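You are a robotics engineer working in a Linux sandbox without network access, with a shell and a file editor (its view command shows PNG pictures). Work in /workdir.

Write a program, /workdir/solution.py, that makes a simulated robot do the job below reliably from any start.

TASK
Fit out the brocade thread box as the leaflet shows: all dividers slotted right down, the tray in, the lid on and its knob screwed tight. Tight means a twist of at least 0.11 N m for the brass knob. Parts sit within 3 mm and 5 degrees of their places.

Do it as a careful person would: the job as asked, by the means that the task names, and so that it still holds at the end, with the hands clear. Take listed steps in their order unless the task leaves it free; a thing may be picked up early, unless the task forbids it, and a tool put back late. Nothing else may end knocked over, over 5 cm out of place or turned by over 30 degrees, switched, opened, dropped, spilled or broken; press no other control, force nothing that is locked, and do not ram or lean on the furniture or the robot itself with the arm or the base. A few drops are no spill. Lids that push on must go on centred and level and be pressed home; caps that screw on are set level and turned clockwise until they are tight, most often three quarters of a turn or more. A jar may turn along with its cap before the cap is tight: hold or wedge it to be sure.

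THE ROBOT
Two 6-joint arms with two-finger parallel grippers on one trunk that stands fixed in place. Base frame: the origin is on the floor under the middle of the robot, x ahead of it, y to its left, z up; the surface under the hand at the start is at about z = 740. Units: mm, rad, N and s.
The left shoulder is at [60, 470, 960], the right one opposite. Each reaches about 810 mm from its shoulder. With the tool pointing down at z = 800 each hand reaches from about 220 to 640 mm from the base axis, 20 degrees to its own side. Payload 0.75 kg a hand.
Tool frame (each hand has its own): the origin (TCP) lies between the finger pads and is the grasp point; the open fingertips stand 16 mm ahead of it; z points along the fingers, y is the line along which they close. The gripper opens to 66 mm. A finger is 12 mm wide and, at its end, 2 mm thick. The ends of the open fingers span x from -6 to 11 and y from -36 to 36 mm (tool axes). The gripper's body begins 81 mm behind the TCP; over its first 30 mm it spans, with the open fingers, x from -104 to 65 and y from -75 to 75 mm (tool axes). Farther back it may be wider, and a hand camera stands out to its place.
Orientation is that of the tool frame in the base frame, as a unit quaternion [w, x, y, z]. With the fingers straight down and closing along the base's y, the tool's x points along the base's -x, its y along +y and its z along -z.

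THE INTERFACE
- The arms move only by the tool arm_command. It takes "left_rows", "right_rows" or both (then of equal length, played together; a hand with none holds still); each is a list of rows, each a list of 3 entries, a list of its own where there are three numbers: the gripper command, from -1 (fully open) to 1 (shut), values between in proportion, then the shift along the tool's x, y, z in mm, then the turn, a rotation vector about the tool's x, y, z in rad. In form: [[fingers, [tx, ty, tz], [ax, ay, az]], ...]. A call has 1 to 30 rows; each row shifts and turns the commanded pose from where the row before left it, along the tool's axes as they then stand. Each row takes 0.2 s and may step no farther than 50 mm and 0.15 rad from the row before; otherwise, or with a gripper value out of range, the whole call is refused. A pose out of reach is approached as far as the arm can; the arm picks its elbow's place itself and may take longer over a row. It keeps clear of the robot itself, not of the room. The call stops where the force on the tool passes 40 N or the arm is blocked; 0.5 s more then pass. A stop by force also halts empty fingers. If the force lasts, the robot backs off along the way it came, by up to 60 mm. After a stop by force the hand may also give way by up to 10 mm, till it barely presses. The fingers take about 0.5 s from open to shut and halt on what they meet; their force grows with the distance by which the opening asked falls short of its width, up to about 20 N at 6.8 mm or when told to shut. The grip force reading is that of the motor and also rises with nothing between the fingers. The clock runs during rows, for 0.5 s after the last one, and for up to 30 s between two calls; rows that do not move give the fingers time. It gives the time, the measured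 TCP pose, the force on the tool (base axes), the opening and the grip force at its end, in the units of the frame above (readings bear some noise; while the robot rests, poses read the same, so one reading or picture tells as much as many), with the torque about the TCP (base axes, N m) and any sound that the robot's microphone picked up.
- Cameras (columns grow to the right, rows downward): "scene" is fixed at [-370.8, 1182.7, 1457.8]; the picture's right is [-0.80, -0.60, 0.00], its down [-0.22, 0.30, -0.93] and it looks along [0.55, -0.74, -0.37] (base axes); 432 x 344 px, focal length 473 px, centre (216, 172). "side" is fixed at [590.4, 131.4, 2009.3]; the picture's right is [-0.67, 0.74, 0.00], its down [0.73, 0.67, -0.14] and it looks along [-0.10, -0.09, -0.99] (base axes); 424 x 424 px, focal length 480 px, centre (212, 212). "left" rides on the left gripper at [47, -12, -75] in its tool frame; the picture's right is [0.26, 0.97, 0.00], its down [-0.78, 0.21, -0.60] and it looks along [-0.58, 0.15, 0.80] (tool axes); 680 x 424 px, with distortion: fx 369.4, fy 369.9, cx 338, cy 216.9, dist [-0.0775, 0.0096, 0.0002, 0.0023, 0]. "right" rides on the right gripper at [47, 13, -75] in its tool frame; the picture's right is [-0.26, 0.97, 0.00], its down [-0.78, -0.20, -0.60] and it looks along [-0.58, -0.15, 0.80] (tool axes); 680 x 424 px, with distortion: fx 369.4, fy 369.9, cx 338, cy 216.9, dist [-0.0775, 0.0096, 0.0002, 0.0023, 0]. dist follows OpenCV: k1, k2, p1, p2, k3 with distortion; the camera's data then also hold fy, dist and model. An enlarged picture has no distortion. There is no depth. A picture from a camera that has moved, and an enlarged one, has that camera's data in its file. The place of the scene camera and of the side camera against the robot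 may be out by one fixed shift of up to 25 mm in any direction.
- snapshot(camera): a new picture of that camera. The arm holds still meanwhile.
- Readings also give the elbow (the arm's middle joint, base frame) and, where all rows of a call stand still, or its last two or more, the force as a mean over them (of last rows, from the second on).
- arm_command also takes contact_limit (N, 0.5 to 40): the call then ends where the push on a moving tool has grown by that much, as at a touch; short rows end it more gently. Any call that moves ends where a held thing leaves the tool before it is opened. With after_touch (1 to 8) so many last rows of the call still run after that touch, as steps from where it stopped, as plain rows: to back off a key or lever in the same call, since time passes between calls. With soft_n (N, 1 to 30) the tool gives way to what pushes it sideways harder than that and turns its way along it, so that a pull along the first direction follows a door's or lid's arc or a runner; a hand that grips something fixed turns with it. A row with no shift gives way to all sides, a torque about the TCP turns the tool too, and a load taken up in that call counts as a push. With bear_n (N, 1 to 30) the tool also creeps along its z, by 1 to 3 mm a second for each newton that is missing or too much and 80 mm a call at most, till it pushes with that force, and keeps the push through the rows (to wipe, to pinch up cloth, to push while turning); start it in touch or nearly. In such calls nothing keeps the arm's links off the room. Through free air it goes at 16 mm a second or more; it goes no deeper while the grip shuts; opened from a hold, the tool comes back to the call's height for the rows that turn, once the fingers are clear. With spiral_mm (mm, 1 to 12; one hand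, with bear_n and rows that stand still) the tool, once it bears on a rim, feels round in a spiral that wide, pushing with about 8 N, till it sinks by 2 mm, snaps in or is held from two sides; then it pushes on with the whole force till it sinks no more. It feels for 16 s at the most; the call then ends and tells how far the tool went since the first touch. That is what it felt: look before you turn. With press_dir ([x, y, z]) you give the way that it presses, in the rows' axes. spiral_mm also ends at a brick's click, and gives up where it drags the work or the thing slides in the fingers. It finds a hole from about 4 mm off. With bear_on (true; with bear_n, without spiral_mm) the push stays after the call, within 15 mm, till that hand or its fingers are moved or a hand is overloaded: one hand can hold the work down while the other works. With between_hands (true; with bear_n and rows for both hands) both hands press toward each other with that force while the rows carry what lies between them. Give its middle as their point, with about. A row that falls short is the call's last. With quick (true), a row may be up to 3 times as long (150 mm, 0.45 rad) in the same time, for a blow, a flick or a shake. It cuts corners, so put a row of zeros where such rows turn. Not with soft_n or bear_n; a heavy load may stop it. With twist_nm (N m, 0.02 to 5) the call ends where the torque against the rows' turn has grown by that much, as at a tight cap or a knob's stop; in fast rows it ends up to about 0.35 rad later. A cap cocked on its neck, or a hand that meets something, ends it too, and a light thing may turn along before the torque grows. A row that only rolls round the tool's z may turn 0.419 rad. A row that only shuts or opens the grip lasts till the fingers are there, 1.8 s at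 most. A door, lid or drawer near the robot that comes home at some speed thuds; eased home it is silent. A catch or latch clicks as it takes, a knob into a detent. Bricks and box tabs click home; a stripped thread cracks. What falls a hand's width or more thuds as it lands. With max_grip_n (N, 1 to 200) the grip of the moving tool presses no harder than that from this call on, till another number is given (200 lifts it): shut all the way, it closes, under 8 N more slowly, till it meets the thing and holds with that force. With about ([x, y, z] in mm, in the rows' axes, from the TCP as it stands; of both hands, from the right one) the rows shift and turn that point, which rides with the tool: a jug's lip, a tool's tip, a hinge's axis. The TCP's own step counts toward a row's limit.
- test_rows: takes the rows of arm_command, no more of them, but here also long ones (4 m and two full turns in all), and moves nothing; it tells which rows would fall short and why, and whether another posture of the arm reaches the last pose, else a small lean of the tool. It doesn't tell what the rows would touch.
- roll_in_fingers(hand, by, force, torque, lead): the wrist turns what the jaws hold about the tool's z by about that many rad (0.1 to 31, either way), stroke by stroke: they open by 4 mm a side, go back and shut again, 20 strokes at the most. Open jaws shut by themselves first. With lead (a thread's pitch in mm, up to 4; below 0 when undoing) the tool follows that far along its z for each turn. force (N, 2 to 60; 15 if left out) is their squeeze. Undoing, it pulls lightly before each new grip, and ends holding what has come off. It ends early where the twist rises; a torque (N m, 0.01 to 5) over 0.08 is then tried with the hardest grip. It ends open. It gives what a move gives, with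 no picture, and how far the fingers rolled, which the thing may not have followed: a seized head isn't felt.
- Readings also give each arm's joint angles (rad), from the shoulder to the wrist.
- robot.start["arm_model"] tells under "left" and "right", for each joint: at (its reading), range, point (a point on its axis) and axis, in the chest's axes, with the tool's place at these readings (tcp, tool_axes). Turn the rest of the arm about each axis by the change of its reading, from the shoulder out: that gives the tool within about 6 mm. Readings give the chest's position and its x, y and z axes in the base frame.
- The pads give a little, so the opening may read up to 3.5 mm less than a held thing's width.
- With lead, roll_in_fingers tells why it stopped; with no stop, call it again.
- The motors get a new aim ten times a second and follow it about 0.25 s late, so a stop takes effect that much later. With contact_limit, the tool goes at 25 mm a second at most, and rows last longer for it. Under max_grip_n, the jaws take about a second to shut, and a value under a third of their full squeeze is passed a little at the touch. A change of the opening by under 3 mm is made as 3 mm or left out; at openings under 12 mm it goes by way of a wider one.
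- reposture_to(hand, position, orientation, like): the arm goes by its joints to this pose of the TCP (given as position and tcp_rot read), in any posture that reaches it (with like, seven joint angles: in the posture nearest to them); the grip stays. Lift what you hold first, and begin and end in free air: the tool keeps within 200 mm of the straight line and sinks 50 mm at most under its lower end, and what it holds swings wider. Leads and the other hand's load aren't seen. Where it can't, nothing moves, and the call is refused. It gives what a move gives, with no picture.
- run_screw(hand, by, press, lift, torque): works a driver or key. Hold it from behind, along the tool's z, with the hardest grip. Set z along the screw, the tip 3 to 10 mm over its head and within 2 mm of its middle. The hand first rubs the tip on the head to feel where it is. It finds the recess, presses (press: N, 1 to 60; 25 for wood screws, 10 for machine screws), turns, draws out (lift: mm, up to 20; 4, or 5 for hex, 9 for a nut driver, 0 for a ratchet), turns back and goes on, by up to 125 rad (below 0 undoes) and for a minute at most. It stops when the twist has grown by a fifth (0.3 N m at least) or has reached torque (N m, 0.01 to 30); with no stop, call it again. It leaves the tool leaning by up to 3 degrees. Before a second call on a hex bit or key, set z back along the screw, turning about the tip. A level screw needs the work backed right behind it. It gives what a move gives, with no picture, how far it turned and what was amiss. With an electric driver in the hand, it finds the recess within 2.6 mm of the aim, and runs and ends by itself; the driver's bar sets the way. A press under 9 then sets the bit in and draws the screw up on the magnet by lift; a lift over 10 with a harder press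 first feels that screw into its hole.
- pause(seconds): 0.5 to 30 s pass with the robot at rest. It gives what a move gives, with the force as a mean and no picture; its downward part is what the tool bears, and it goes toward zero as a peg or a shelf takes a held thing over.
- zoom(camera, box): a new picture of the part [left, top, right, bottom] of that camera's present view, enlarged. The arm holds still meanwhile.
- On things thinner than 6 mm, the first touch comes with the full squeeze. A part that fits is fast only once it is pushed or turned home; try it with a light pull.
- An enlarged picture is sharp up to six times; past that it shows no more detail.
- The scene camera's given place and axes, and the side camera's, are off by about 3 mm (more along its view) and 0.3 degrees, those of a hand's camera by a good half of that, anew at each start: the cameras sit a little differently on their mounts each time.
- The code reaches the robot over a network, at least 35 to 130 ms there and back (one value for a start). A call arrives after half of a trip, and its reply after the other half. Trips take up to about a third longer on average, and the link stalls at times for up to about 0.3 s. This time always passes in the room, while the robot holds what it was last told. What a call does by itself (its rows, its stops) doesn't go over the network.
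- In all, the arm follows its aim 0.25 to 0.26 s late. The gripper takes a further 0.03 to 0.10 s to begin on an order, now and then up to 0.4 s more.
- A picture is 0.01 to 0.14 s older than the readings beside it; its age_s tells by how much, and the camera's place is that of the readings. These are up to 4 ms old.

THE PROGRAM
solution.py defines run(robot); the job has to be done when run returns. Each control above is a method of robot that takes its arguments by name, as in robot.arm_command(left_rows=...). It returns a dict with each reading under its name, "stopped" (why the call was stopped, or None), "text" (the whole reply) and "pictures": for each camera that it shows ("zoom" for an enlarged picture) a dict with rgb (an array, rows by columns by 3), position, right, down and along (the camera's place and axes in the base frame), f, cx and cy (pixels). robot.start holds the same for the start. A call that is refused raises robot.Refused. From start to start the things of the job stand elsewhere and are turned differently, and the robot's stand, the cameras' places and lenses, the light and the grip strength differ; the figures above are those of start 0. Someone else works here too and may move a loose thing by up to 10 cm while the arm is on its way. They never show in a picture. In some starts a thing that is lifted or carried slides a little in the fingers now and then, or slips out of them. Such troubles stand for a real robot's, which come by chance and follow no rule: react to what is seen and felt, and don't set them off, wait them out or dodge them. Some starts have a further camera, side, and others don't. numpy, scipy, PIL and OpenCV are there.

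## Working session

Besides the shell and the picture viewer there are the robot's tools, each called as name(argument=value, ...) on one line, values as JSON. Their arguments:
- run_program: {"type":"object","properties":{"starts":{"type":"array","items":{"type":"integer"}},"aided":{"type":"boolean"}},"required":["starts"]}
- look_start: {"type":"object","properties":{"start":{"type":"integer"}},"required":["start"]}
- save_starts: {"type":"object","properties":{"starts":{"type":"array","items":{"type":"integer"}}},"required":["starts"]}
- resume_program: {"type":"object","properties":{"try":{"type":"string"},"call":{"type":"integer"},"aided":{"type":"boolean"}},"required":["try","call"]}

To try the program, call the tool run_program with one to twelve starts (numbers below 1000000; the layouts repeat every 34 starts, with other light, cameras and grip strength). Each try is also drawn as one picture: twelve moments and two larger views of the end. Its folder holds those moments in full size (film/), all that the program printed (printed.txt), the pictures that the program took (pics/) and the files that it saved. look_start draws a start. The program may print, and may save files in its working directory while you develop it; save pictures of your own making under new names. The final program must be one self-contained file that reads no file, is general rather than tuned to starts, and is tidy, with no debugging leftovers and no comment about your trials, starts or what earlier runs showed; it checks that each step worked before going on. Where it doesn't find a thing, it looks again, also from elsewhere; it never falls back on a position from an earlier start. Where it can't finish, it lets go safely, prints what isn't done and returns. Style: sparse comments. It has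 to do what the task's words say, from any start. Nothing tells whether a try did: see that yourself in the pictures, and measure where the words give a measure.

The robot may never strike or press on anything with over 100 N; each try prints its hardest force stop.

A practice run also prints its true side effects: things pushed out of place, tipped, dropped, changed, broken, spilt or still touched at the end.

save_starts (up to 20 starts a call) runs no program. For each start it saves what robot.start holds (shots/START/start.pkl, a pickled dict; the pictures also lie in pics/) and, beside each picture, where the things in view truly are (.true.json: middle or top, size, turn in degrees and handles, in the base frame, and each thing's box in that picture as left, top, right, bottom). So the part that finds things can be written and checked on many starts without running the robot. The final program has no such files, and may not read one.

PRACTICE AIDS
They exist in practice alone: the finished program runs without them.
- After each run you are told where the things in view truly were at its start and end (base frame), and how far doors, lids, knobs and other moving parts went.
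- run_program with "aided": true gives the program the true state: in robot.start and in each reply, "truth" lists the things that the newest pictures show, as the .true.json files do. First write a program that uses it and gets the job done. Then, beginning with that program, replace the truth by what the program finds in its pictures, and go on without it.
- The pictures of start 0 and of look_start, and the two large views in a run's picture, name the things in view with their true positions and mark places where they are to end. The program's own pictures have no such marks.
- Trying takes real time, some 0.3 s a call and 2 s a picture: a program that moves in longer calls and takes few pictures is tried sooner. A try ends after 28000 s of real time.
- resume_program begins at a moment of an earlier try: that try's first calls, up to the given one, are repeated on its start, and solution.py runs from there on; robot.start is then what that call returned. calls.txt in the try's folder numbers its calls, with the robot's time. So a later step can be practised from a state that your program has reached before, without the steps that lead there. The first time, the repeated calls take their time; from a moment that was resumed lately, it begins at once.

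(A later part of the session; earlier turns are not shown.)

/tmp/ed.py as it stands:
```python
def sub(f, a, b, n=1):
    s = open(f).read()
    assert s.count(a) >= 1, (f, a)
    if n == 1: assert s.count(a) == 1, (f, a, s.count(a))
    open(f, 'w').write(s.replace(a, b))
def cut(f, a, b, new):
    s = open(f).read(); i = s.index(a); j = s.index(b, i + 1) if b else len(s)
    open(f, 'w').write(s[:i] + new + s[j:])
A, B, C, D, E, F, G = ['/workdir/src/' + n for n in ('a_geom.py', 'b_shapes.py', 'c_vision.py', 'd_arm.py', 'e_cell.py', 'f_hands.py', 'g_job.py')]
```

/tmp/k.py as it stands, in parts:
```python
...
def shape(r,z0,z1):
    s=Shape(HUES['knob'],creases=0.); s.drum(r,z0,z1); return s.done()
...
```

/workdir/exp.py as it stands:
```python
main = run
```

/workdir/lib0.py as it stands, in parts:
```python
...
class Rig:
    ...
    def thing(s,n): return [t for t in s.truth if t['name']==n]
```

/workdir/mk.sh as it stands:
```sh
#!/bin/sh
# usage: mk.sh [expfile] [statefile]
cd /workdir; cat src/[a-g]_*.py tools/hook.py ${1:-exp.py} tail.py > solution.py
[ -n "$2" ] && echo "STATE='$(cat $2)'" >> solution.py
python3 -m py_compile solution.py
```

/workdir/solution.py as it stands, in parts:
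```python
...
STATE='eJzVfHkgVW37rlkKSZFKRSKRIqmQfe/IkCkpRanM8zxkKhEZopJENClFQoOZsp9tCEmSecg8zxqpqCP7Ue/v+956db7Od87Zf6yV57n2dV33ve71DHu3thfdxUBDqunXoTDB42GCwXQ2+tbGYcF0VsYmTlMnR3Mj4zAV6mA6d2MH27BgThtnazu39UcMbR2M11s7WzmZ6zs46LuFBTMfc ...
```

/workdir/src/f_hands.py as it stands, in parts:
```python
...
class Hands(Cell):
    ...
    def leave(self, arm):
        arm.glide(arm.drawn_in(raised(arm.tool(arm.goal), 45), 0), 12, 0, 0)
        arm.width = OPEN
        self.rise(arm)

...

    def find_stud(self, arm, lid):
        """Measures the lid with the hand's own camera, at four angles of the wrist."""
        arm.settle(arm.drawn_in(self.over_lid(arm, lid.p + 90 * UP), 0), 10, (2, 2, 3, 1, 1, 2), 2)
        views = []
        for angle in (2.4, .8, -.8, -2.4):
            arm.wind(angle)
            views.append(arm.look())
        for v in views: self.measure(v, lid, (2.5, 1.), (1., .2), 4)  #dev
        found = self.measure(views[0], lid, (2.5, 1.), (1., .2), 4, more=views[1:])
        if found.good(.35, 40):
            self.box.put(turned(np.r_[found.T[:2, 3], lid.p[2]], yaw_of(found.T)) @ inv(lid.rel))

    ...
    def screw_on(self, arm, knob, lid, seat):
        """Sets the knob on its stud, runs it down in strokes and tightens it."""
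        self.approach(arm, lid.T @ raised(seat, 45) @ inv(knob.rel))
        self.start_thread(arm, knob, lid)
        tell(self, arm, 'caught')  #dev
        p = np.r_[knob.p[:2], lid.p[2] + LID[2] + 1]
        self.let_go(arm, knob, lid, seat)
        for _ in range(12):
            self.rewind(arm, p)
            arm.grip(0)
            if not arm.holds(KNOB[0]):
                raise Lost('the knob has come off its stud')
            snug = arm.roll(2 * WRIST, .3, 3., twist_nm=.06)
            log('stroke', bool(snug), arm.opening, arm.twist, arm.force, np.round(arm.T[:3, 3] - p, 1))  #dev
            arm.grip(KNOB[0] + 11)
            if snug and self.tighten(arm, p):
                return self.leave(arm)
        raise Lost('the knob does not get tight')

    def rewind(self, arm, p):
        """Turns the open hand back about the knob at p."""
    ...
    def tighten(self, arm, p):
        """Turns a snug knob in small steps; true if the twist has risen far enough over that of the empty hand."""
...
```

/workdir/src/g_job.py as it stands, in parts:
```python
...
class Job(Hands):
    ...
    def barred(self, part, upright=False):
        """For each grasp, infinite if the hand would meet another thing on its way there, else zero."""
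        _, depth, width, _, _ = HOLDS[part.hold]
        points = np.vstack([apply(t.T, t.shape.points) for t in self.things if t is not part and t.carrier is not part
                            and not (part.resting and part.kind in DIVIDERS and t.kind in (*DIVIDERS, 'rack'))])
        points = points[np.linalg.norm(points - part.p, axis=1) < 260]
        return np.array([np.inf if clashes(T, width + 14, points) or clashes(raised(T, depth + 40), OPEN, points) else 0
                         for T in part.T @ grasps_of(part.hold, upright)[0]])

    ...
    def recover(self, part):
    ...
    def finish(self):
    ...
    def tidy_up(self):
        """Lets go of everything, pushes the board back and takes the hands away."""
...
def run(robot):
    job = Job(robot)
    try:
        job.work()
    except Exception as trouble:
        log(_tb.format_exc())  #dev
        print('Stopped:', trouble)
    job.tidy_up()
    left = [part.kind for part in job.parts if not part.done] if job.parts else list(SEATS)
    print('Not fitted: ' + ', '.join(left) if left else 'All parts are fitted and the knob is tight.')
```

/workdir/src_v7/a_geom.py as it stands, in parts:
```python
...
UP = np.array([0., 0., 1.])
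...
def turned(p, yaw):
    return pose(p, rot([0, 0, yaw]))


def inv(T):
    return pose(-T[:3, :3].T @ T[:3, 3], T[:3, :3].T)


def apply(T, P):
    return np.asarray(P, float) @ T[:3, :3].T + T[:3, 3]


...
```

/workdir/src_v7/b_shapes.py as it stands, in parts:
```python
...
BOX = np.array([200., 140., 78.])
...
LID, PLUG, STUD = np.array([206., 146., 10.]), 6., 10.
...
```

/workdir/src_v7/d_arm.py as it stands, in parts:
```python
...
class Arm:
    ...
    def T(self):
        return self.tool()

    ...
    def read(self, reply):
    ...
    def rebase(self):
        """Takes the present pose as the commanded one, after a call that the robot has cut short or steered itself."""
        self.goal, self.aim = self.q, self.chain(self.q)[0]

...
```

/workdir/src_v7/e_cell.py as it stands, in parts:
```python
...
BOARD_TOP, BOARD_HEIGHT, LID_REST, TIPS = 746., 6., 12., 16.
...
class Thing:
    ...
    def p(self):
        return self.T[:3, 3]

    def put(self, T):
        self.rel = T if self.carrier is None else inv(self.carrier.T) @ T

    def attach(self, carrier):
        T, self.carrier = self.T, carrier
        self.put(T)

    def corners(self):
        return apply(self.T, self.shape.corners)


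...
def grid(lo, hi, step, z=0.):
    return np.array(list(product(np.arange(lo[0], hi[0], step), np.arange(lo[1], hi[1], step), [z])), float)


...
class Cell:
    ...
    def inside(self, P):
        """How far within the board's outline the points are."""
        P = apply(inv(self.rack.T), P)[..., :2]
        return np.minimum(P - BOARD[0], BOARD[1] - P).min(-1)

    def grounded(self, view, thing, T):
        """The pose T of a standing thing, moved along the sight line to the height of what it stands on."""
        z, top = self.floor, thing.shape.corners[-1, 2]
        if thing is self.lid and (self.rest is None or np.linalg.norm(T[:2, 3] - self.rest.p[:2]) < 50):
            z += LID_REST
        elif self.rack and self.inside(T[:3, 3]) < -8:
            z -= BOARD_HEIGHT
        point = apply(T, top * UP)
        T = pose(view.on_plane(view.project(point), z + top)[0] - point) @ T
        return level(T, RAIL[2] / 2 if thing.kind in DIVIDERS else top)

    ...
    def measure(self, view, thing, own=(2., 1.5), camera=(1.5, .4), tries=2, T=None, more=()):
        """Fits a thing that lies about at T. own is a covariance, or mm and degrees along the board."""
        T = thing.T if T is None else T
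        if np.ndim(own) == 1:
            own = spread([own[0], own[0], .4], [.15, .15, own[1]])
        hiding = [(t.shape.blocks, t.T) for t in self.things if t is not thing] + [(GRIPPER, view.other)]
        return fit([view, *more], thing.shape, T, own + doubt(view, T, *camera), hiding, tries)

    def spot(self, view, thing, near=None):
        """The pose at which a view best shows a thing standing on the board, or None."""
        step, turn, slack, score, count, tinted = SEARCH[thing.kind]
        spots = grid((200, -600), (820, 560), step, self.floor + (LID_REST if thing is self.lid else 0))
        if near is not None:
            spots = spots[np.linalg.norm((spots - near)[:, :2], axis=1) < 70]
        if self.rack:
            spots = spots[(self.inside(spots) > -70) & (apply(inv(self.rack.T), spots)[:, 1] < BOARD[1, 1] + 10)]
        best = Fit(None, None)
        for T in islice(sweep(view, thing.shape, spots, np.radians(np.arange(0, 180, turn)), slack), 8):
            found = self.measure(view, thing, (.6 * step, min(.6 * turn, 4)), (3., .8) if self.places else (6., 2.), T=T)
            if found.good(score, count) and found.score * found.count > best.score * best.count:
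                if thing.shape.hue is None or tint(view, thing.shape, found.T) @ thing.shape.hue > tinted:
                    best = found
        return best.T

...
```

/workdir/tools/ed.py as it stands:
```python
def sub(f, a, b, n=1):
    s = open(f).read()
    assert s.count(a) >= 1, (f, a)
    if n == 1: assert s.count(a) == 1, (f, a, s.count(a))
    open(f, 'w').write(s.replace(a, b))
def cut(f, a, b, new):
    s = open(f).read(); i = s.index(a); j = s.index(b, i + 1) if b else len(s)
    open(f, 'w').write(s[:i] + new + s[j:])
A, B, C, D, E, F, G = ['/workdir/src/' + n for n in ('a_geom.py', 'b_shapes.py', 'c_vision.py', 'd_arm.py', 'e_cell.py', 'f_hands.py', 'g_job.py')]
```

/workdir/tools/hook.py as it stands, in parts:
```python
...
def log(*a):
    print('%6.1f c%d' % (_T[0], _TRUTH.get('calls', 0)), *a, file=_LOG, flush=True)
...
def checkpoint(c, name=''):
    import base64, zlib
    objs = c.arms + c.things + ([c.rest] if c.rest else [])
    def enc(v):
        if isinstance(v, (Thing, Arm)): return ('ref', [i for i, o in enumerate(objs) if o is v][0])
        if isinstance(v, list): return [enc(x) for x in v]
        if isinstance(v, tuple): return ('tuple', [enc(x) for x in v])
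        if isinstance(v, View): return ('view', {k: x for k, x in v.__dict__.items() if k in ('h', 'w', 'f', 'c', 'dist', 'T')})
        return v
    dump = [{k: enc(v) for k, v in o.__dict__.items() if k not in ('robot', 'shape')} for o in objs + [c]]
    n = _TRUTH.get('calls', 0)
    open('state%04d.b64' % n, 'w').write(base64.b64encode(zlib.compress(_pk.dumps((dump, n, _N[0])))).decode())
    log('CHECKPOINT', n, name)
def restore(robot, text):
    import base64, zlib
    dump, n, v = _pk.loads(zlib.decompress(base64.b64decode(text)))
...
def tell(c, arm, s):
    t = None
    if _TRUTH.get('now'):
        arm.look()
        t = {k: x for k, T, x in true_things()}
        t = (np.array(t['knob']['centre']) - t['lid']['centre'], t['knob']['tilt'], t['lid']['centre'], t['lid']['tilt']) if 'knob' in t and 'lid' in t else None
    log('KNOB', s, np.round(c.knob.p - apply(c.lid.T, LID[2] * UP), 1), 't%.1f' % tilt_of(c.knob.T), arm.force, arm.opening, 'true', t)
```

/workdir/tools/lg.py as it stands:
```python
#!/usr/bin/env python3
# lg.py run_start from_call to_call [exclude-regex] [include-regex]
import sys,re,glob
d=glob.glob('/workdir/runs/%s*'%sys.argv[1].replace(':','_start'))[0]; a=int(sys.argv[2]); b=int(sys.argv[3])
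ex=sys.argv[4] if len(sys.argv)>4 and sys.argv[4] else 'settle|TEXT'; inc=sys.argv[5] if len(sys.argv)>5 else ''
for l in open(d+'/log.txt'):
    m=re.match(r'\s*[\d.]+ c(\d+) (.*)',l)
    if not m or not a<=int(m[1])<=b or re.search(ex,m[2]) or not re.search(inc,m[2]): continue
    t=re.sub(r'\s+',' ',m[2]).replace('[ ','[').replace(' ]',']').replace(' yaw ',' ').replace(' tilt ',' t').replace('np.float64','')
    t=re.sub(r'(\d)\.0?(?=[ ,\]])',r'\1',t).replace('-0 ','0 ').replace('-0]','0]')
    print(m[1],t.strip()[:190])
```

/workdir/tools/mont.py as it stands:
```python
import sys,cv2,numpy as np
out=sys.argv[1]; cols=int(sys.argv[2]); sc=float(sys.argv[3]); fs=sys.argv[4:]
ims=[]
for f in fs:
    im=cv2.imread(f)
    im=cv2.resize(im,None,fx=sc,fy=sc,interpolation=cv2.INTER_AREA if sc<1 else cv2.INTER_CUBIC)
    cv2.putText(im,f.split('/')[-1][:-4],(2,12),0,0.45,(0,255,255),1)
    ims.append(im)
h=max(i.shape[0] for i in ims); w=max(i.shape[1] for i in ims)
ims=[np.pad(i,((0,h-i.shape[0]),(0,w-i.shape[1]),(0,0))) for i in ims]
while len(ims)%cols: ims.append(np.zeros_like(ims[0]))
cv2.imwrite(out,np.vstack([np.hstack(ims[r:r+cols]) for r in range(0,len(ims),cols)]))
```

resume_program(try="043_start150", call=550, aided=true)

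```text
start 150: the program ran to its end; ended at 1105 s after 33 calls; force stops 0; side effects: none; picture: runs/048_start150/film.png
truly, at the start (base frame, mm): low divider middle [465.0, 300.0, 757.0], turned -90.0 degrees; cross divider middle [505.0, 300.0, 766.0], turned -90.0 degrees; low divider middle [545.0, 300.0, 757.0], turned -90.0 degrees; cross divider middle [585.0, 300.0, 766.0], turned -90.0 degrees; long divider middle [625.0, 300.0, 766.0], turned -90.0 degrees; low divider middle [665.0, 300.0, 757.0], turned -90.0 degrees; cross divider middle [705.0, 300.0, 766.0], turned -90.0 degrees; long divider middle [745.0, 300.0, 766.0], turned -90.0 degrees; lift-out tray middle [492.0, -235.0, 759.0], turned 88.0 degrees; brocade lid middle [695.0, -220.0, 768.0], turned -92.0 degrees; brass knob middle [459.0, -69.0, 755.0], turned -18.0 degrees; brocade thread box middle [625.0, 40.0, 785.0], turned -90.0 degrees; cartonnage board middle [605.0, 40.0, 749.0], turned -90.0 degrees
truly, at the end (base frame, mm): low divider middle [398.0, 37.0, 804.0], turned -1.0 degrees; low divider middle [399.0, 83.0, 805.0], turned -1.0 degrees; low divider middle [400.0, 131.0, 804.0], turned -2.0 degrees; lift-out tray middle [399.0, 84.0, 803.0], turned 89.0 degrees; brocade lid middle [668.0, -193.0, 768.0], turned -83.0 degrees; brass knob middle [557.0, 428.0, 755.0], turned -18.0 degrees; brocade thread box middle [398.0, 83.0, 785.0], turned -91.0 degrees; cartonnage board middle [538.0, 49.0, 749.0], turned -81.0 degrees
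```

```bash
cd /workdir; grep -E 'CLOSE|cannot' runs/048_start150/log.txt | cut -c1-90; rm -f /tmp/m.png; python3 tools/mont.py /tmp/m.png 2 0.9 runs/048_start150/v*.jpg
```

```text
1060.8 c557 CLOSE 108 70 894.9696911527881 [([398.0, 37.0, 804.0], 0, -1.0), ([399.0, 83.0
1066.6 c561 CLOSE 109 48 882.975747798084 [([398.0, 37.0, 804.0], 0, -1.0), ([399.0, 83.0,
1077.4 c567 CLOSE 110 70 894.8690851880965 [([398.0, 37.0, 804.0], 0, -1.0), ([399.0, 83.0
1085.7 c572 CLOSE 111 48 882.8751418333923 [([398.0, 37.0, 804.0], 0, -1.0), ([399.0, 83.0
1094.0 c577 CLOSE 112 70 894.7684792234047 [([398.0, 37.0, 804.0], 0, -1.0), ([399.0, 83.0
1104.8 c583 CLOSE 113 48 882.7745358687006 [([398.0, 37.0, 804.0], 0, -1.0), ([399.0, 83.0
```

View /tmp/m.png

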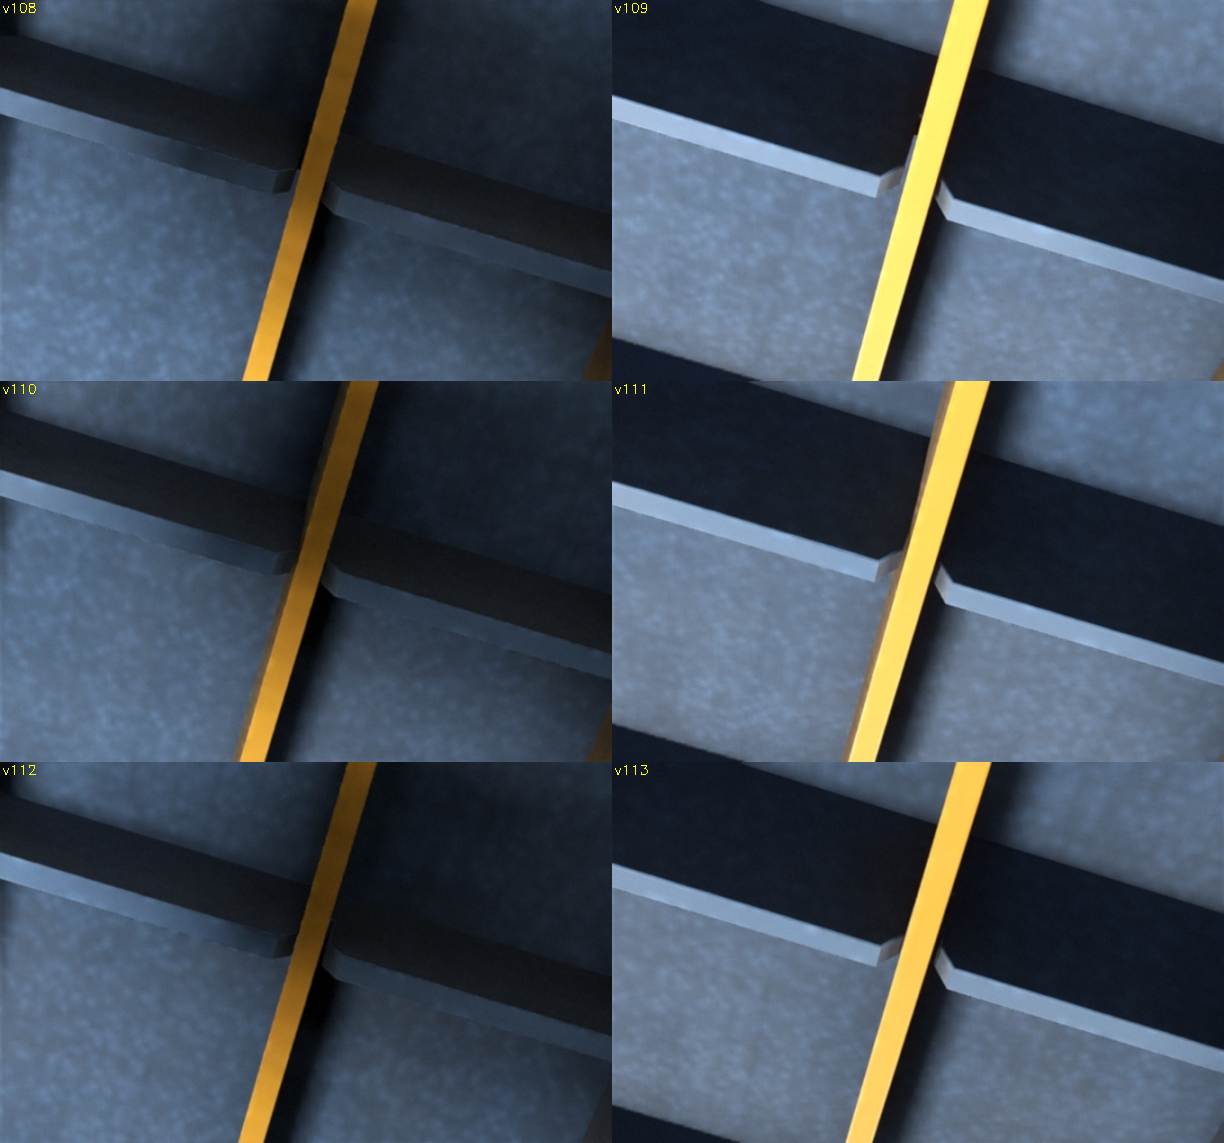

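```bash
cd /workdir && cat > /tmp/e3.py <<'EOF'
exec(open('/workdir/tools/ed.py').read())
sub(F, "    def find_stud(self, arm, lid):", "    def find_stud(self, arm, lid, deg=1.):")
sub(F, "        for v in views: self.measure(v, lid, (2.5, 1.), (1., .2), 4)  #dev\n", "")
sub(F, "found = self.measure(views[0], lid, (2.5, 1.), (1., .2), 4, more=views[1:])", "found = self.measure(views[0], lid, (2.5, deg), (1., .2), 4, more=views[1:])")
sub(F, """            if snug and self.tighten(arm, p):
                return self.leave(arm)
""", """            if snug and self.tighten(arm, p):
                # The box may have turned along with the knob.
                self.find_stud(arm, lid, 5.)
                return self.leave(arm)
""")
sub(F, """        tell(self, arm, 'caught')  #dev
""", """        tell(self, arm, 'caught'); leans(self, 'caught')  #dev
""")
sub(G, """    job.tidy_up()
""", """    job.tidy_up()
    leans(job, 'tidied')  #dev
""")
sub('/workdir/tools/hook.py', "    log('CHECKPOINT', n, name)\n", "    log('CHECKPOINT', n, name)\n    if name in ('lid', 'knob', 'end'): leans(c, name)\n")
open('/workdir/tools/hook.py', 'a').write('''
def leans(c, s):
    if _TRUTH.get('now'):
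        t = c.robot.snapshot(camera='scene').get('truth') or []
        log('LEANS', s, *[[a['tilt'] for a in sorted(t, key=lambda a: a['centre'][1]) if a['name'].startswith(k)] for k in ('low', 'cross', 'long', 'lift', 'brocade lid')])
''')
EOF
python3 /tmp/e3.py && ./mk.sh exp.py && rm -rf src_v8 && cp -r src src_v8
```

```text
(no output)
```

run_program(starts=[156,157,158,159,160,161,162,163], aided=true)

```text
start 156: the program ran to its end; ended at 1401 s after 711 calls; force stops 0; side effects: none; picture: runs/049_start156/film.png
truly, at the start (base frame, mm): low divider middle [415.0, 350.0, 757.0], turned -90.0 degrees; cross divider middle [455.0, 350.0, 766.0], turned -90.0 degrees; low divider middle [495.0, 350.0, 757.0], turned -90.0 degrees; cross divider middle [535.0, 350.0, 766.0], turned -90.0 degrees; long divider middle [575.0, 350.0, 766.0], turned -90.0 degrees; low divider middle [615.0, 350.0, 757.0], turned -90.0 degrees; cross divider middle [655.0, 350.0, 766.0], turned -90.0 degrees; long divider middle [695.0, 350.0, 766.0], turned -90.0 degrees; lift-out tray middle [465.0, -170.0, 759.0], turned -87.0 degrees; brocade lid middle [645.0, -170.0, 768.0], turned -92.0 degrees; brass knob middle [414.0, -1.0, 755.0], turned -144.0 degrees; brocade thread box middle [575.0, 90.0, 785.0], turned -90.0 degrees; cartonnage board middle [555.0, 90.0, 749.0], turned -90.0 degrees
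truly, at the end (base frame, mm): low divider middle [398.0, 14.0, 804.0], turned 152.0 degrees; cross divider middle [398.0, 14.0, 770.0], turned -27.0 degrees; low divider middle [419.0, 56.0, 804.0], turned -27.0 degrees; cross divider middle [418.0, 56.0, 770.0], turned -27.0 degrees; long divider middle [399.0, 65.0, 770.0], turned -117.0 degrees; low divider middle [441.0, 98.0, 804.0], turned -27.0 degrees; cross divider middle [439.0, 97.0, 770.0], turned -26.0 degrees; long divider middle [438.0, 46.0, 770.0], turned -116.0 degrees; lift-out tray middle [419.0, 56.0, 803.0], turned -117.0 degrees; brocade lid middle [418.0, 56.0, 828.0], turned -117.0 degrees; brass knob middle [418.0, 56.0, 838.0], turned 54.0 degrees
All parts are fitted and the knob is tight.

start 157: the program ran to its end; ended at 1599 s after 796 calls; force stops 0; side effects: none; picture: runs/049_start157/film.png
truly, at the start (base frame, mm): low divider middle [415.0, 200.0, 757.0], turned -90.0 degrees; cross divider middle [455.0, 200.0, 766.0], turned -90.0 degrees; low divider middle [495.0, 200.0, 757.0], turned -90.0 degrees; cross divider middle [535.0, 200.0, 766.0], turned -90.0 degrees; long divider middle [575.0, 200.0, 766.0], turned -90.0 degrees; low divider middle [615.0, 200.0, 757.0], turned -90.0 degrees; cross divider middle [655.0, 200.0, 766.0], turned -90.0 degrees; long divider middle [695.0, 200.0, 766.0], turned -90.0 degrees; lift-out tray middle [465.0, -320.0, 759.0], turned -87.0 degrees; brocade lid middle [645.0, -320.0, 768.0], turned -92.0 degrees; brass knob middle [392.0, -135.0, 755.0], turned 150.0 degrees; brocade thread box middle [575.0, -60.0, 785.0], turned -90.0 degrees; cartonnage board middle [555.0, -60.0, 749.0], turned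 -90.0 degrees
truly, at the end (base frame, mm): low divider middle [388.0, -43.0, 804.0], turned -28.0 degrees; cross divider middle [388.0, -43.0, 770.0], turned -27.0 degrees; low divider middle [409.0, -2.0, 805.0], turned -28.0 degrees; cross divider middle [409.0, -1.0, 770.0], turned -26.0 degrees; long divider middle [390.0, 8.0, 770.0], turned -117.0 degrees; low divider middle [431.0, 40.0, 805.0], turned -27.0 degrees; cross divider middle [431.0, 41.0, 770.0], turned -27.0 degrees; long divider middle [429.0, -11.0, 770.0], turned -117.0 degrees; lift-out tray middle [409.0, -1.0, 803.0], turned -117.0 degrees; brocade lid middle [410.0, -1.0, 828.0], turned -118.0 degrees; brass knob middle [410.0, -1.0, 838.0], turned 18.0 degrees
All parts are fitted and the knob is tight.

start 158: the program ran to its end; ended at 1591 s after 813 calls; force stops 0; side effects: none; picture: runs/049_start158/film.png
truly, at the start (base frame, mm): low divider middle [415.0, 300.0, 757.0], turned -90.0 degrees; cross divider middle [455.0, 300.0, 766.0], turned -90.0 degrees; low divider middle [495.0, 300.0, 757.0], turned -90.0 degrees; cross divider middle [535.0, 300.0, 766.0], turned -90.0 degrees; long divider middle [575.0, 300.0, 766.0], turned -90.0 degrees; low divider middle [615.0, 300.0, 757.0], turned -90.0 degrees; cross divider middle [655.0, 300.0, 766.0], turned -90.0 degrees; long divider middle [695.0, 300.0, 766.0], turned -90.0 degrees; lift-out tray middle [446.0, -261.0, 759.0], turned 99.0 degrees; brocade lid middle [645.0, -220.0, 768.0], turned -92.0 degrees; brass knob middle [408.0, -35.0, 755.0], turned -90.0 degrees; brocade thread box middle [575.0, 40.0, 785.0], turned -90.0 degrees; cartonnage board middle [555.0, 40.0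, 749.0], turned -90.0 degrees
truly, at the end (base frame, mm): low divider middle [400.0, -16.0, 804.0], turned -27.0 degrees; cross divider middle [399.0, -17.0, 770.0], turned -26.0 degrees; low divider middle [421.0, 26.0, 804.0], turned -26.0 degrees; cross divider middle [420.0, 25.0, 770.0], turned -26.0 degrees; long divider middle [400.0, 34.0, 770.0], turned -116.0 degrees; low divider middle [442.0, 67.0, 804.0], turned -27.0 degrees; cross divider middle [440.0, 67.0, 770.0], turned -26.0 degrees; long divider middle [439.0, 15.0, 770.0], turned -116.0 degrees; lift-out tray middle [421.0, 26.0, 803.0], turned 64.0 degrees; brocade lid middle [420.0, 25.0, 828.0], turned -117.0 degrees; brass knob middle [420.0, 25.0, 838.0], turned 112.0 degrees
All parts are fitted and the knob is tight.

start 159: the program ran to its end; ended at 1531 s after 747 calls; force stops 0; side effects: none; picture: runs/049_start159/film.png
truly, at the start (base frame, mm): low divider middle [315.0, 250.0, 757.0], turned -90.0 degrees; cross divider middle [355.0, 250.0, 766.0], turned -90.0 degrees; low divider middle [395.0, 250.0, 757.0], turned -90.0 degrees; cross divider middle [435.0, 250.0, 766.0], turned -90.0 degrees; long divider middle [475.0, 250.0, 766.0], turned -90.0 degrees; low divider middle [515.0, 250.0, 757.0], turned -90.0 degrees; cross divider middle [555.0, 250.0, 766.0], turned -90.0 degrees; long divider middle [595.0, 250.0, 766.0], turned -90.0 degrees; lift-out tray middle [333.0, -301.0, 759.0], turned -87.0 degrees; brocade lid middle [545.0, -270.0, 768.0], turned -92.0 degrees; brass knob middle [310.0, -74.0, 755.0], turned 2.0 degrees; brocade thread box middle [475.0, -10.0, 785.0], turned -90.0 degrees; cartonnage board middle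 [455.0, -10.0, 749.0], turned -90.0 degrees
truly, at the end (base frame, mm): low divider middle [313.0, -50.0, 804.0], turned -25.0 degrees; cross divider middle [314.0, -50.0, 770.0], turned -25.0 degrees; low divider middle [333.0, -7.0, 805.0], turned -26.0 degrees; cross divider middle [334.0, -8.0, 770.0], turned -24.0 degrees; long divider middle [314.0, 1.0, 770.0], turned -115.0 degrees; low divider middle [353.0, 35.0, 804.0], turned -25.0 degrees; cross divider middle [354.0, 35.0, 770.0], turned -24.0 degrees; long divider middle [353.0, -17.0, 770.0], turned -115.0 degrees; lift-out tray middle [333.0, -8.0, 803.0], turned 65.0 degrees; brocade lid middle [334.0, -6.0, 828.0], turned -115.0 degrees; brass knob middle [334.0, -6.0, 838.0], turned 172.0 degrees
All parts are fitted and the knob is tight.

start 160: the program ran to its end; ended at 1423 s after 707 calls; force stops 0; side effects: none; picture: runs/049_start160/film.png
truly, at the start (base frame, mm): low divider middle [365.0, 250.0, 757.0], turned -90.0 degrees; cross divider middle [405.0, 250.0, 766.0], turned -90.0 degrees; low divider middle [445.0, 250.0, 757.0], turned -90.0 degrees; cross divider middle [485.0, 250.0, 766.0], turned -90.0 degrees; long divider middle [525.0, 250.0, 766.0], turned -90.0 degrees; low divider middle [565.0, 250.0, 757.0], turned -90.0 degrees; cross divider middle [605.0, 250.0, 766.0], turned -90.0 degrees; long divider middle [645.0, 250.0, 766.0], turned -90.0 degrees; lift-out tray middle [415.0, -270.0, 759.0], turned -87.0 degrees; brocade lid middle [595.0, -270.0, 768.0], turned -92.0 degrees; brass knob middle [355.0, -93.0, 755.0], turned 47.0 degrees; brocade thread box middle [525.0, -10.0, 785.0], turned -90.0 degrees; cartonnage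 board middle [505.0, -10.0, 749.0], turned -90.0 degrees
truly, at the end (base frame, mm): low divider middle [359.0, 23.0, 805.0], turned -16.0 degrees; cross divider middle [359.0, 22.0, 770.0], turned -15.0 degrees; low divider middle [371.0, 68.0, 804.0], turned -16.0 degrees; cross divider middle [371.0, 67.0, 770.0], turned -15.0 degrees; long divider middle [350.0, 72.0, 770.0], turned -105.0 degrees; low divider middle [383.0, 113.0, 804.0], turned -15.0 degrees; cross divider middle [383.0, 112.0, 770.0], turned -15.0 degrees; long divider middle [392.0, 61.0, 770.0], turned -105.0 degrees; lift-out tray middle [371.0, 68.0, 803.0], turned -105.0 degrees; brocade lid middle [371.0, 67.0, 828.0], turned -106.0 degrees; brass knob middle [371.0, 67.0, 838.0], turned -107.0 degrees
All parts are fitted and the knob is tight.

start 161: the program ran to its end; ended at 1479 s after 743 calls; force stops 0; side effects: none; picture: runs/049_start161/film.png
truly, at the start (base frame, mm): low divider middle [465.0, 300.0, 757.0], turned -90.0 degrees; cross divider middle [505.0, 300.0, 766.0], turned -90.0 degrees; low divider middle [545.0, 300.0, 757.0], turned -90.0 degrees; cross divider middle [585.0, 300.0, 766.0], turned -90.0 degrees; long divider middle [625.0, 300.0, 766.0], turned -90.0 degrees; low divider middle [665.0, 300.0, 757.0], turned -90.0 degrees; cross divider middle [705.0, 300.0, 766.0], turned -90.0 degrees; long divider middle [745.0, 300.0, 766.0], turned -90.0 degrees; lift-out tray middle [515.0, -220.0, 759.0], turned -87.0 degrees; brocade lid middle [695.0, -220.0, 768.0], turned -92.0 degrees; brass knob middle [453.0, 25.0, 755.0], turned -99.0 degrees; brocade thread box middle [625.0, 40.0, 785.0], turned -90.0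 degrees; cartonnage board middle [605.0, 40.0, 749.0], turned -90.0 degrees
truly, at the end (base frame, mm): low divider middle [434.0, -32.0, 804.0], turned 151.0 degrees; cross divider middle [434.0, -32.0, 770.0], turned -29.0 degrees; low divider middle [456.0, 9.0, 805.0], turned -29.0 degrees; cross divider middle [456.0, 10.0, 770.0], turned -29.0 degrees; long divider middle [437.0, 20.0, 770.0], turned -119.0 degrees; low divider middle [479.0, 51.0, 804.0], turned -29.0 degrees; cross divider middle [478.0, 51.0, 770.0], turned -29.0 degrees; long divider middle [475.0, -1.0, 770.0], turned -119.0 degrees; lift-out tray middle [457.0, 10.0, 803.0], turned -119.0 degrees; brocade lid middle [456.0, 9.0, 828.0], turned -119.0 degrees; brass knob middle [456.0, 9.0, 838.0], turned 106.0 degrees
All parts are fitted and the knob is tight.

start 162: the program ran to its end; ended at 1296 s after 673 calls; force stops 0; side effects: none; picture: runs/049_start162/film.png
truly, at the start (base frame, mm): low divider middle [415.0, 300.0, 757.0], turned -90.0 degrees; cross divider middle [455.0, 300.0, 766.0], turned -90.0 degrees; low divider middle [495.0, 300.0, 757.0], turned -90.0 degrees; cross divider middle [535.0, 300.0, 766.0], turned -90.0 degrees; long divider middle [575.0, 300.0, 766.0], turned -90.0 degrees; low divider middle [615.0, 300.0, 757.0], turned -90.0 degrees; cross divider middle [655.0, 300.0, 766.0], turned -90.0 degrees; long divider middle [695.0, 300.0, 766.0], turned -90.0 degrees; lift-out tray middle [465.0, -220.0, 759.0], turned -87.0 degrees; brocade lid middle [645.0, -220.0, 768.0], turned -92.0 degrees; brass knob middle [378.0, -80.0, 755.0], turned 72.0 degrees; brocade thread box middle [575.0, 40.0, 785.0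], turned -90.0 degrees; cartonnage board middle [555.0, 40.0, 749.0], turned -90.0 degrees
truly, at the end (base frame, mm): low divider middle [411.0, 18.0, 804.0], turned -24.0 degrees; cross divider middle [410.0, 20.0, 770.0], turned -24.0 degrees; low divider middle [430.0, 61.0, 804.0], turned -24.0 degrees; cross divider middle [429.0, 63.0, 770.0], turned -24.0 degrees; long divider middle [410.0, 71.0, 770.0], turned -114.0 degrees; low divider middle [449.0, 104.0, 804.0], turned -24.0 degrees; cross divider middle [448.0, 105.0, 770.0], turned -24.0 degrees; long divider middle [449.0, 54.0, 770.0], turned -114.0 degrees; lift-out tray middle [430.0, 62.0, 803.0], turned -114.0 degrees; brocade lid middle [429.0, 64.0, 828.0], turned -114.0 degrees; brass knob middle [406.0, 102.0, 838.0], turned 11.0 degrees
Stopped: the knob was not found
Not fitted: knob

start 163: the program ran to its end; ended at 1415 s after 691 calls; force stops 0; side effects: none; picture: runs/049_start163/film.png
truly, at the start (base frame, mm): low divider middle [315.0, 250.0, 757.0], turned -90.0 degrees; cross divider middle [355.0, 250.0, 766.0], turned -90.0 degrees; low divider middle [395.0, 250.0, 757.0], turned -90.0 degrees; cross divider middle [435.0, 250.0, 766.0], turned -90.0 degrees; long divider middle [475.0, 250.0, 766.0], turned -90.0 degrees; low divider middle [515.0, 250.0, 757.0], turned -90.0 degrees; cross divider middle [555.0, 250.0, 766.0], turned -90.0 degrees; long divider middle [595.0, 250.0, 766.0], turned -90.0 degrees; lift-out tray middle [365.0, -270.0, 759.0], turned -87.0 degrees; brocade lid middle [545.0, -270.0, 768.0], turned -92.0 degrees; brass knob middle [297.0, -133.0, 755.0], turned 143.0 degrees; brocade thread box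 middle [475.0, -10.0, 785.0], turned -90.0 degrees; cartonnage board middle [455.0, -10.0, 749.0], turned -90.0 degrees
truly, at the end (base frame, mm): low divider middle [328.0, -27.0, 804.0], turned -16.0 degrees; cross divider middle [326.0, -26.0, 770.0], turned -16.0 degrees; low divider middle [340.0, 18.0, 804.0], turned -16.0 degrees; cross divider middle [339.0, 19.0, 770.0], turned -16.0 degrees; long divider middle [318.0, 25.0, 770.0], turned -105.0 degrees; low divider middle [352.0, 63.0, 804.0], turned -15.0 degrees; cross divider middle [351.0, 64.0, 770.0], turned -16.0 degrees; long divider middle [359.0, 13.0, 770.0], turned -105.0 degrees; lift-out tray middle [340.0, 18.0, 803.0], turned -105.0 degrees; brocade lid middle [339.0, 19.0, 828.0], turned -106.0 degrees; brass knob middle [339.0, 19.0, 838.0], turned 3.0 degrees
All parts are fitted and the knob is tight.
```

```bash
cd /workdir; for s in 156 157 158 159 160 161 162 163; do echo "== $s"; python3 tools/lg.py 049:$s 0 3000 '' 'LEANS|^sides|^tug|LOST|LID\?|tighten' | cut -c1-110 | sed 's/LEANS //; s/ \[0, 0, 0\] \[0, 0\] \[0\] \[0\]//' | tr '\n' ';'; echo; done
```

```text
== 156
385 sides 2 67.3 67.0;496 lid [0, 0, 1];537 LID? [0.5 2.6] [392.9 57.1 744.1] 69.5 t0 [392.9 57.1 744.1] 69.5 t0.0;538 knob [0, 0, 1];607 tug 185 lift 1.9 [-0.02 0.11 0.62] [2.6 -0.7 -2.7];611 caught [0, 0, 1];667 tighten [0.01, 0, 0.01] [0.13 0.11 0.18 0.18 0.17 0.21 0.19 0.28];692 LID? [1.2 1.7] [393.1 57.8 744.5] 68.2 t0 [393.1 57.8 744.5] 68.2 t0.0;693 end [0, 0, 1];711 tidied [0, 0, 1];
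== 157
433 sides 2 69.4 68.9;580 lid [0, 2, 0];618 LID? [0.5 0.4] [341.4 2.1 745.4] 74 t0 [341.7 0.4 745.4] 74.3 t0.0;619 knob [0, 2, 0];690 tug 176 lift 6.2 [-0.01 -0.01 0.01] [0.6 2.7 -1.7];694 caught [0, 2, 0];754 tighten [0, -0.01, 0.02] [0.13 0.17 0.17 0.23 0.19 0.22];778 LID? [0.7 1.3] [342.6 1.5 745.4] 69.6 t0 [342 1.9 745.2] 70.4 t0.0;779 end [0, 2, 4];796 tidied [0, 2, 4];
== 158
179 LOST a part slipped out of the right hand;471 sides 2 70 70.5;587 lid [0, 0, 0];629 LID? [0.2 0.5] [375.9 5.8 745.8] 72.9 t0 [375.9 5.8 745.8] 72.9 t0.0;630 knob [0, 0, 0];699 tug 175 lift 6.3 [-0.1 -0.02 0.13] [-3.1 -4.9 -3.5];703 caught [0, 0, 0];768 tighten [0.03, -0.01, 0.01] [0.05 0.14 0.16 0.19 0.23 0.18 0.18];794 LID? [1.8 3] [376.8 6.1 743.8] 70.9 t0 [376.8 6.1 743.8] 70.9 t0.0;795 end [0, 0, 0];813 tidied [0, 0, 0];
== 159
398 sides 2 69.5 69.3;530 lid [0, 0, 0];572 LID? [0.5 1.1] [333.5 -4.3 744.3] 64.6 t0 [333.5 -4.3 744.3] 64.6 t0.0;573 knob [0, 0, 0];642 tug 169 lift 0.5 [0.01 0.15 0.27] [4.3 6.5 -2.8];646 caught [0, 3, 0];718 tighten [0.07, 0.04, 0] [0.09 0.13 0.14 0.22 0.16 0.16 0.18 0.21];744 LID? [1.1 1.4] [333.8 -4.6 744.4] 64.6 t0 [334.2 -6.6 744.2] 64.5 t0.0;745 end [0, 3, 0];747 tidied [0, 3, 0];
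== 160
370 sides 2 68.6 67.8;489 lid [1, 0, 0] [2, 0, 0] [0, 0] [0] [0];528 LID? [1.1 0.4] [347.9 34.4 745] 81.8 t0 [347.8 34.4 744.7] 81.7 t0.0;529 knob [0, 0, 0] [1, 0, 0] [0, 0] [0] [0];598 tug 178 lift 4.3 [-0.1 -0.05 0.15] [0.7 1.2 -2.5];602 caught [0, 0, 0] [1, 0, 0] [0, 0] [0] [0];666 tighten [0, -0.03, -0.01] [-0.02 0.1 0.1 0.11 0.17 0.19 0.17 0.19 0.21 0.26];690 LID? [0.7 1.7] [349.2 36.6 744.5] 78.2 t0 [349.3 35.6 745.2] 78.2 t0.0;691 end [0, 0, 0];707 tidied [1, 0, 0];
== 161
402 sides 2 69.9 70.0;521 lid [0, 0, 0];562 LID? [0.5 0.5] [385.8 46.7 743.9] 74.5 t0 [383.9 45.6 744.4] 74.7 t0.0;563 knob [0, 0, 0];635 tug 190 lift 1.4 [0.02 0.18 0.47] [-1.2 0.8 -5.5];639 caught [0, 0, 0];698 tighten [-0.01, -0.04, 0] [0.14 0.13 0.15 0.18 0.19 0.2 0.18];723 LID? [0.1 1] [385.4 45.4 744.2] 69.6 t0 [386 47.3 743.7] 70.2 t0.0;724 end [0, 3, 0];743 tidied [0, 3, 0];
== 162
390 sides 2 68.7 67.7;507 lid [0, 0, 0];547 LID? [0.9 -2.4] [381.4 30.8 743.5] 71.6 t0 [381.3 28.2 745.5] 71.3 t0.0;548 knob [0, 0, 0];584 LOST a part slipped out of the left hand;673 tidied [0, 0, 0];
== 163
365 sides 2 70.8 70.5;479 lid [0, 0, 0] [0, 1, 0] [0, 0] [0] [0];520 LID? [1.3 1.3] [341 17.7 742.5] 77.8 t0 [340.6 15.6 745.1] 77.7 t0.0;521 knob [0, 0, 0];594 tug 176 lift 4.7 [-0.02 0.01 0.03] [-0.3 0.6 -2.3];598 caught [0, 0, 0];664 tighten [-0.06, -0.02, 0.02] [0.19 0.16 0.18 0.15 0.23 0.23];688 LID? [0.4 1.5] [341.4 17.7 744.4] 74 t0 [341.4 19.1 742.8] 74.2 t0.0;689 end [0, 0, 0];691 tidied [0, 0, 0];
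```

```bash
cd /workdir && grep CHECKPOINT runs/049_start162/log.txt | tail -2; n=$(grep 'CHECKPOINT.*knob' runs/049_start162/log.txt | awk '{print $4}'); python3 tools/lg.py 049:162 $n 620 'settle|TEXT' | cut -c1-170 | head -30
```

```text
 992.0 c506 CHECKPOINT 506 lid
1081.2 c547 CHECKPOINT 547 knob
547 fit v094 box 0.45/51/90 [381.1 28.4 740.7] 71.5 t0.1 step [-2.4 -0.5 -2.8] [0 0.1 -0.2] true [389, 34] 746 -107 0
547 fit v094 box 0.82/41/53 [381.5 28.5 745.5] 71.3 t0.2 step [-2.2 -0.7 2] [-0.1 -0.2 -0.3] true [389, 34] 746 -107 0
547 fit v094 lid 0.65/77/125 [380 28.8 813.4] 71.9 t0.6 step [0.1 1.4 -4.1] [0.5 0.6 0.6] true [388, 36] 818 -107 0
547 LID? [0.9 -2.4] [381.4 30.8 743.5] 71.6 t0 [381.3 28.2 745.5] 71.3 t0.0
547 CHECKPOINT 547 knob
548 LEANS knob [0, 0, 0] [0, 0, 0] [0, 0] [0] [0]
548 ===== knob left cost 1.2 lean 0
552 fit v095 knob 0.88/34/34 [547.5 389.8 743.6] 0.1 t0 step [-1.3 -0.6 0.5] [0 0 0] true [549, 397] 746 73 0
555 fit v096 knob 0.75/34/34 [547.4 390 743.8] 0.1 t0 step [-0.5 0.2 0.6] [0 0 0] true [549, 397] 746 73 0
560 at grasp [-0.8 0 0.5] [0 0 -0.1]
561 shut 24.6 [-0.3 -0.3 -0.9]
562 lift 24.6 [-0.4 0.1 0.3] [0 0 -0.1] [1.1 -0.3 -0.6]
571 KNOB stood [-21.3 29.4 -1.2] t0.3 [0.6 -1.2 0.2] 24.6 true (array([-22, 28, 10]), 0, [388, 36, 828], 0)
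575 pinch 24.6 [-1.3 0.2 -0.5] [-0.1 -0.3 0.2]
582 pinch 24.6 [0.8 0.5 0.1] [-0.4 0.2 -0.1]
584 STOPPED arm_command stopped in row 1 (left hand): the held thing left the tool; the commanded pose is now the measured one
584 LOST a part slipped out of the left hand
589 fit v098 knob 0.00/0/0 [384 24 743.2] 0 t0 step [0 0 0] [0 0 0] true [361, 71] 829 17 0
589 fit v098 knob 0.00/0/0 [420 40 743.2] 0 t0 step [0 0 0] [0 0 0] true [361, 71] 829 17 0
589 fit v098 knob 0.00/0/0 [444 0 743.2] 0 t0 step [0 0 0] [0 0 0] true [361, 71] 829 17 0
589 fit v098 knob 0.00/0/0 [336 20 743.2] 0 t0 step [0 0 0] [0 0 0] true [361, 71] 829 17 0
589 fit v098 knob 0.27/12/34 [579.1 -275.2 737.2] 0.1 t0.5 step [-0.9 4.8 -6] [0.4 0.2 0.1] true [361, 71] 829 17 0
589 fit v098 knob 0.21/11/34 [654.9 -269 738.9] 0 t0.3 step [-1.1 3 -4.3] [0.3 0.2 0] true [361, 71] 829 17 0
589 fit v098 knob 0.00/0/0 [376 -112 743.2] 0 t0 step [0 0 0] [0 0 0] true [361, 71] 829 17 0
589 fit v098 knob 0.00/0/0 [456 -104 743.2] 0 t0 step [0 0 0] [0 0 0] true [361, 71] 829 17 0
593 fit v099 knob 0.00/0/0 [356 128 743.2] 0 t0 step [0 0 0] [0 0 0] true [361, 71] 829 17 0
593 fit v099 knob 0.00/0/0 [324 104 743.2] 0 t0 step [0 0 0] [0 0 0] true [361, 71] 829 17 0
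593 fit v099 knob 0.00/0/0 [412 -76 743.2] 0 t0 step [0 0 0] [0 0 0] true [361, 71] 829 17 0
593 fit v099 knob 0.00/0/0 [392 -16 743.2] 0 t0 step [0 0 0] [0 0 0] true [361, 71] 829 17 0
593 fit v099 knob 0.00/0/0 [420 20 743.2] 0 t0 step [0 0 0] [0 0 0] true [361, 71] 829 17 0
```

```bash
cd /workdir && python3 tools/lg.py 049:158 160 200 'settle' 'LOST|STOP|=====|shut|lift|TEXT' | cut -c1-260; for f in $(grep -l 'slipped out' runs/*/log.txt); do echo $f; grep -B3 'LOST a part slipped' $f | grep -v 'settle\|fit v' | cut -c1-200; done; sed -n '583,586p' runs/049_start162/calls.txt
```

```text
165 ===== knob right cost 2.2 lean 0
177 shut 25 [1.1 1.2 -0.8]
178 lift 25 [0.9 -1.6 1.4] [-0.3 0.2 0.1] [-0.9 -0.2 0.2]
179 STOPPED arm_command stopped in row 5 (right hand): the held thing left the tool; the commanded pose is now the measured one
179 LOST a part slipped out of the right hand
187 ===== knob right cost 1.8 lean 0
runs/033_start109/log.txt
1066.0 c517 borne [2.5 2.4 9.2] [ -0.7  -1.5 154.2] [ 1.   1.8 10.4]
1068.0 c518 STOPPED arm_command stopped in row 8 (right hand): the held thing left the tool; the commanded pose is now the measured one
1068.0 c518 LOST a part slipped out of the right hand
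runs/038_start142/log.txt
 997.1 c494 lift 5.0 [ 6.6 -1.4  8.1] [ 0.1  0.8 -0.3] [ 4.5  3.  -3.6]
 998.9 c495 STOPPED arm_command stopped in row 5 (right hand): the held thing left the tool; the commanded pose is now the measured one
 998.9 c495 TEXT arm_command heard: thud
 998.9 c495 LOST a part slipped out of the right hand
runs/043_start149/log.txt
 782.2 c395 level seen [-1.3  2.2 29.7] [3.1 0.2 0.3] [0.6 0.2 3.4] 2.6
 786.4 c396 LOST a part slipped out of the right hand
runs/049_start158/log.txt
 327.9 c177 shut 25.0 [ 1.1  1.2 -0.8]
 330.8 c178 lift 25.0 [ 0.9 -1.6  1.4] [-0.3  0.2  0.1] [-0.9 -0.2  0.2]
 332.2 c179 STOPPED arm_command stopped in row 5 (right hand): the held thing left the tool; the commanded pose is now the measured one
 332.2 c179 LOST a part slipped out of the right hand
runs/049_start162/log.txt
1150.3 c582 pinch 24.6 [0.8 0.5 0.1] [-0.4  0.2 -0.1]
1152.8 c584 STOPPED arm_command stopped in row 1 (left hand): the held thing left the tool; the commanded pose is now the measured one
1152.8 c584 LOST a part slipped out of the left hand
583 1152.0 s arm_command
584 1152.8 s arm_command
585 1153.8 s arm_command
586 1155.4 s arm_command
```

```bash
cd /workdir && cat > /tmp/e4.py <<'EOF'
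exec(open('/workdir/tools/ed.py').read())
cut(E, "    def grounded(self", "        point = apply(T, top * UP)", '''    def ground(self, thing, P):
        """The height of what a thing stands on at each of these places; one that has fallen may be on the box or the lid."""
        z = np.full(len(P), self.floor) - (BOARD_HEIGHT * (self.inside(P) < -8) if self.rack else 0)
        if thing is self.lid:
            z[np.linalg.norm((P - self.rest.p)[:, :2], axis=1) < 50 if self.rest else ...] = self.floor + LID_REST
        if self.rest and thing in (self.tray, self.lid, self.knob):
            under, size = (self.lid, LID) if thing is self.knob else (self.box, BOX)
            z[(np.abs(apply(inv(under.T), P)[:, :2]) < size[:2] / 2).all(1)] = under.p[2] + size[2]
        return z

    def grounded(self, view, thing, T):
        """The pose T of a standing thing, moved along the sight line to the height of what it stands on."""
        z, top = self.ground(thing, T[None, :3, 3])[0], thing.shape.corners[-1, 2]
''')
sub(E, """        spots = grid((200, -600), (820, 560), step, self.floor + (LID_REST if thing is self.lid else 0))
""", """        spots = grid((200, -600), (820, 560), step)
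        spots[:, 2] = self.ground(thing, spots)
""")
sub(G, """        points = points[np.linalg.norm(points - part.p, axis=1) < 260]
""", """        if part is not self.lid:
            points = np.vstack([points, apply(self.lid.T, (LID[2] + STUD) * UP)])
        points = points[np.linalg.norm(points - part.p, axis=1) < 260]
""")
EOF
python3 /tmp/e4.py; cat > exp_slip.py <<'EOF'
def main(robot):
    c = restore(robot, STATE)
    for a in c.arms: a.read(robot.start); a.rebase()
    c.knob.attach(c.left); c.knob.put(turned(c.left.T[:3, 3] - 22 * UP, 0))
    try:
        c.recover(c.knob); c.finish()
    except Trouble: log(_tb.format_exc()); print('trouble')
    c.tidy_up(); leans(c, 'tidied')
EOF
./mk.sh exp_slip.py runs/049_start162/state0547.b64
```

```text
(no output)
```

resume_program(try="049_start162", call=584, aided=true)

```text
start 162: the program ran to its end; ended at 1510 s after 185 calls; force stops 0; side effects: none; picture: runs/050_start162/film.png
truly, at the start (base frame, mm): low divider middle [415.0, 300.0, 757.0], turned -90.0 degrees; cross divider middle [455.0, 300.0, 766.0], turned -90.0 degrees; low divider middle [495.0, 300.0, 757.0], turned -90.0 degrees; cross divider middle [535.0, 300.0, 766.0], turned -90.0 degrees; long divider middle [575.0, 300.0, 766.0], turned -90.0 degrees; low divider middle [615.0, 300.0, 757.0], turned -90.0 degrees; cross divider middle [655.0, 300.0, 766.0], turned -90.0 degrees; long divider middle [695.0, 300.0, 766.0], turned -90.0 degrees; lift-out tray middle [465.0, -220.0, 759.0], turned -87.0 degrees; brocade lid middle [645.0, -220.0, 768.0], turned -92.0 degrees; brass knob middle [378.0, -80.0, 755.0], turned 72.0 degrees; brocade thread box middle [575.0, 40.0, 785.0], turned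 -90.0 degrees; cartonnage board middle [555.0, 40.0, 749.0], turned -90.0 degrees
truly, at the end (base frame, mm): low divider middle [407.0, 21.0, 804.0], turned -25.0 degrees; cross divider middle [407.0, 22.0, 770.0], turned -24.0 degrees; low divider middle [427.0, 64.0, 804.0], turned -24.0 degrees; cross divider middle [426.0, 65.0, 770.0], turned -24.0 degrees; long divider middle [407.0, 74.0, 770.0], turned -114.0 degrees; low divider middle [445.0, 107.0, 804.0], turned -24.0 degrees; cross divider middle [445.0, 108.0, 770.0], turned -24.0 degrees; long divider middle [446.0, 56.0, 770.0], turned -114.0 degrees; lift-out tray middle [426.0, 64.0, 803.0], turned -114.0 degrees; brocade lid middle [426.0, 65.0, 828.0], turned -114.0 degrees; brass knob middle [426.0, 65.0, 838.0], turned -127.0 degrees
```

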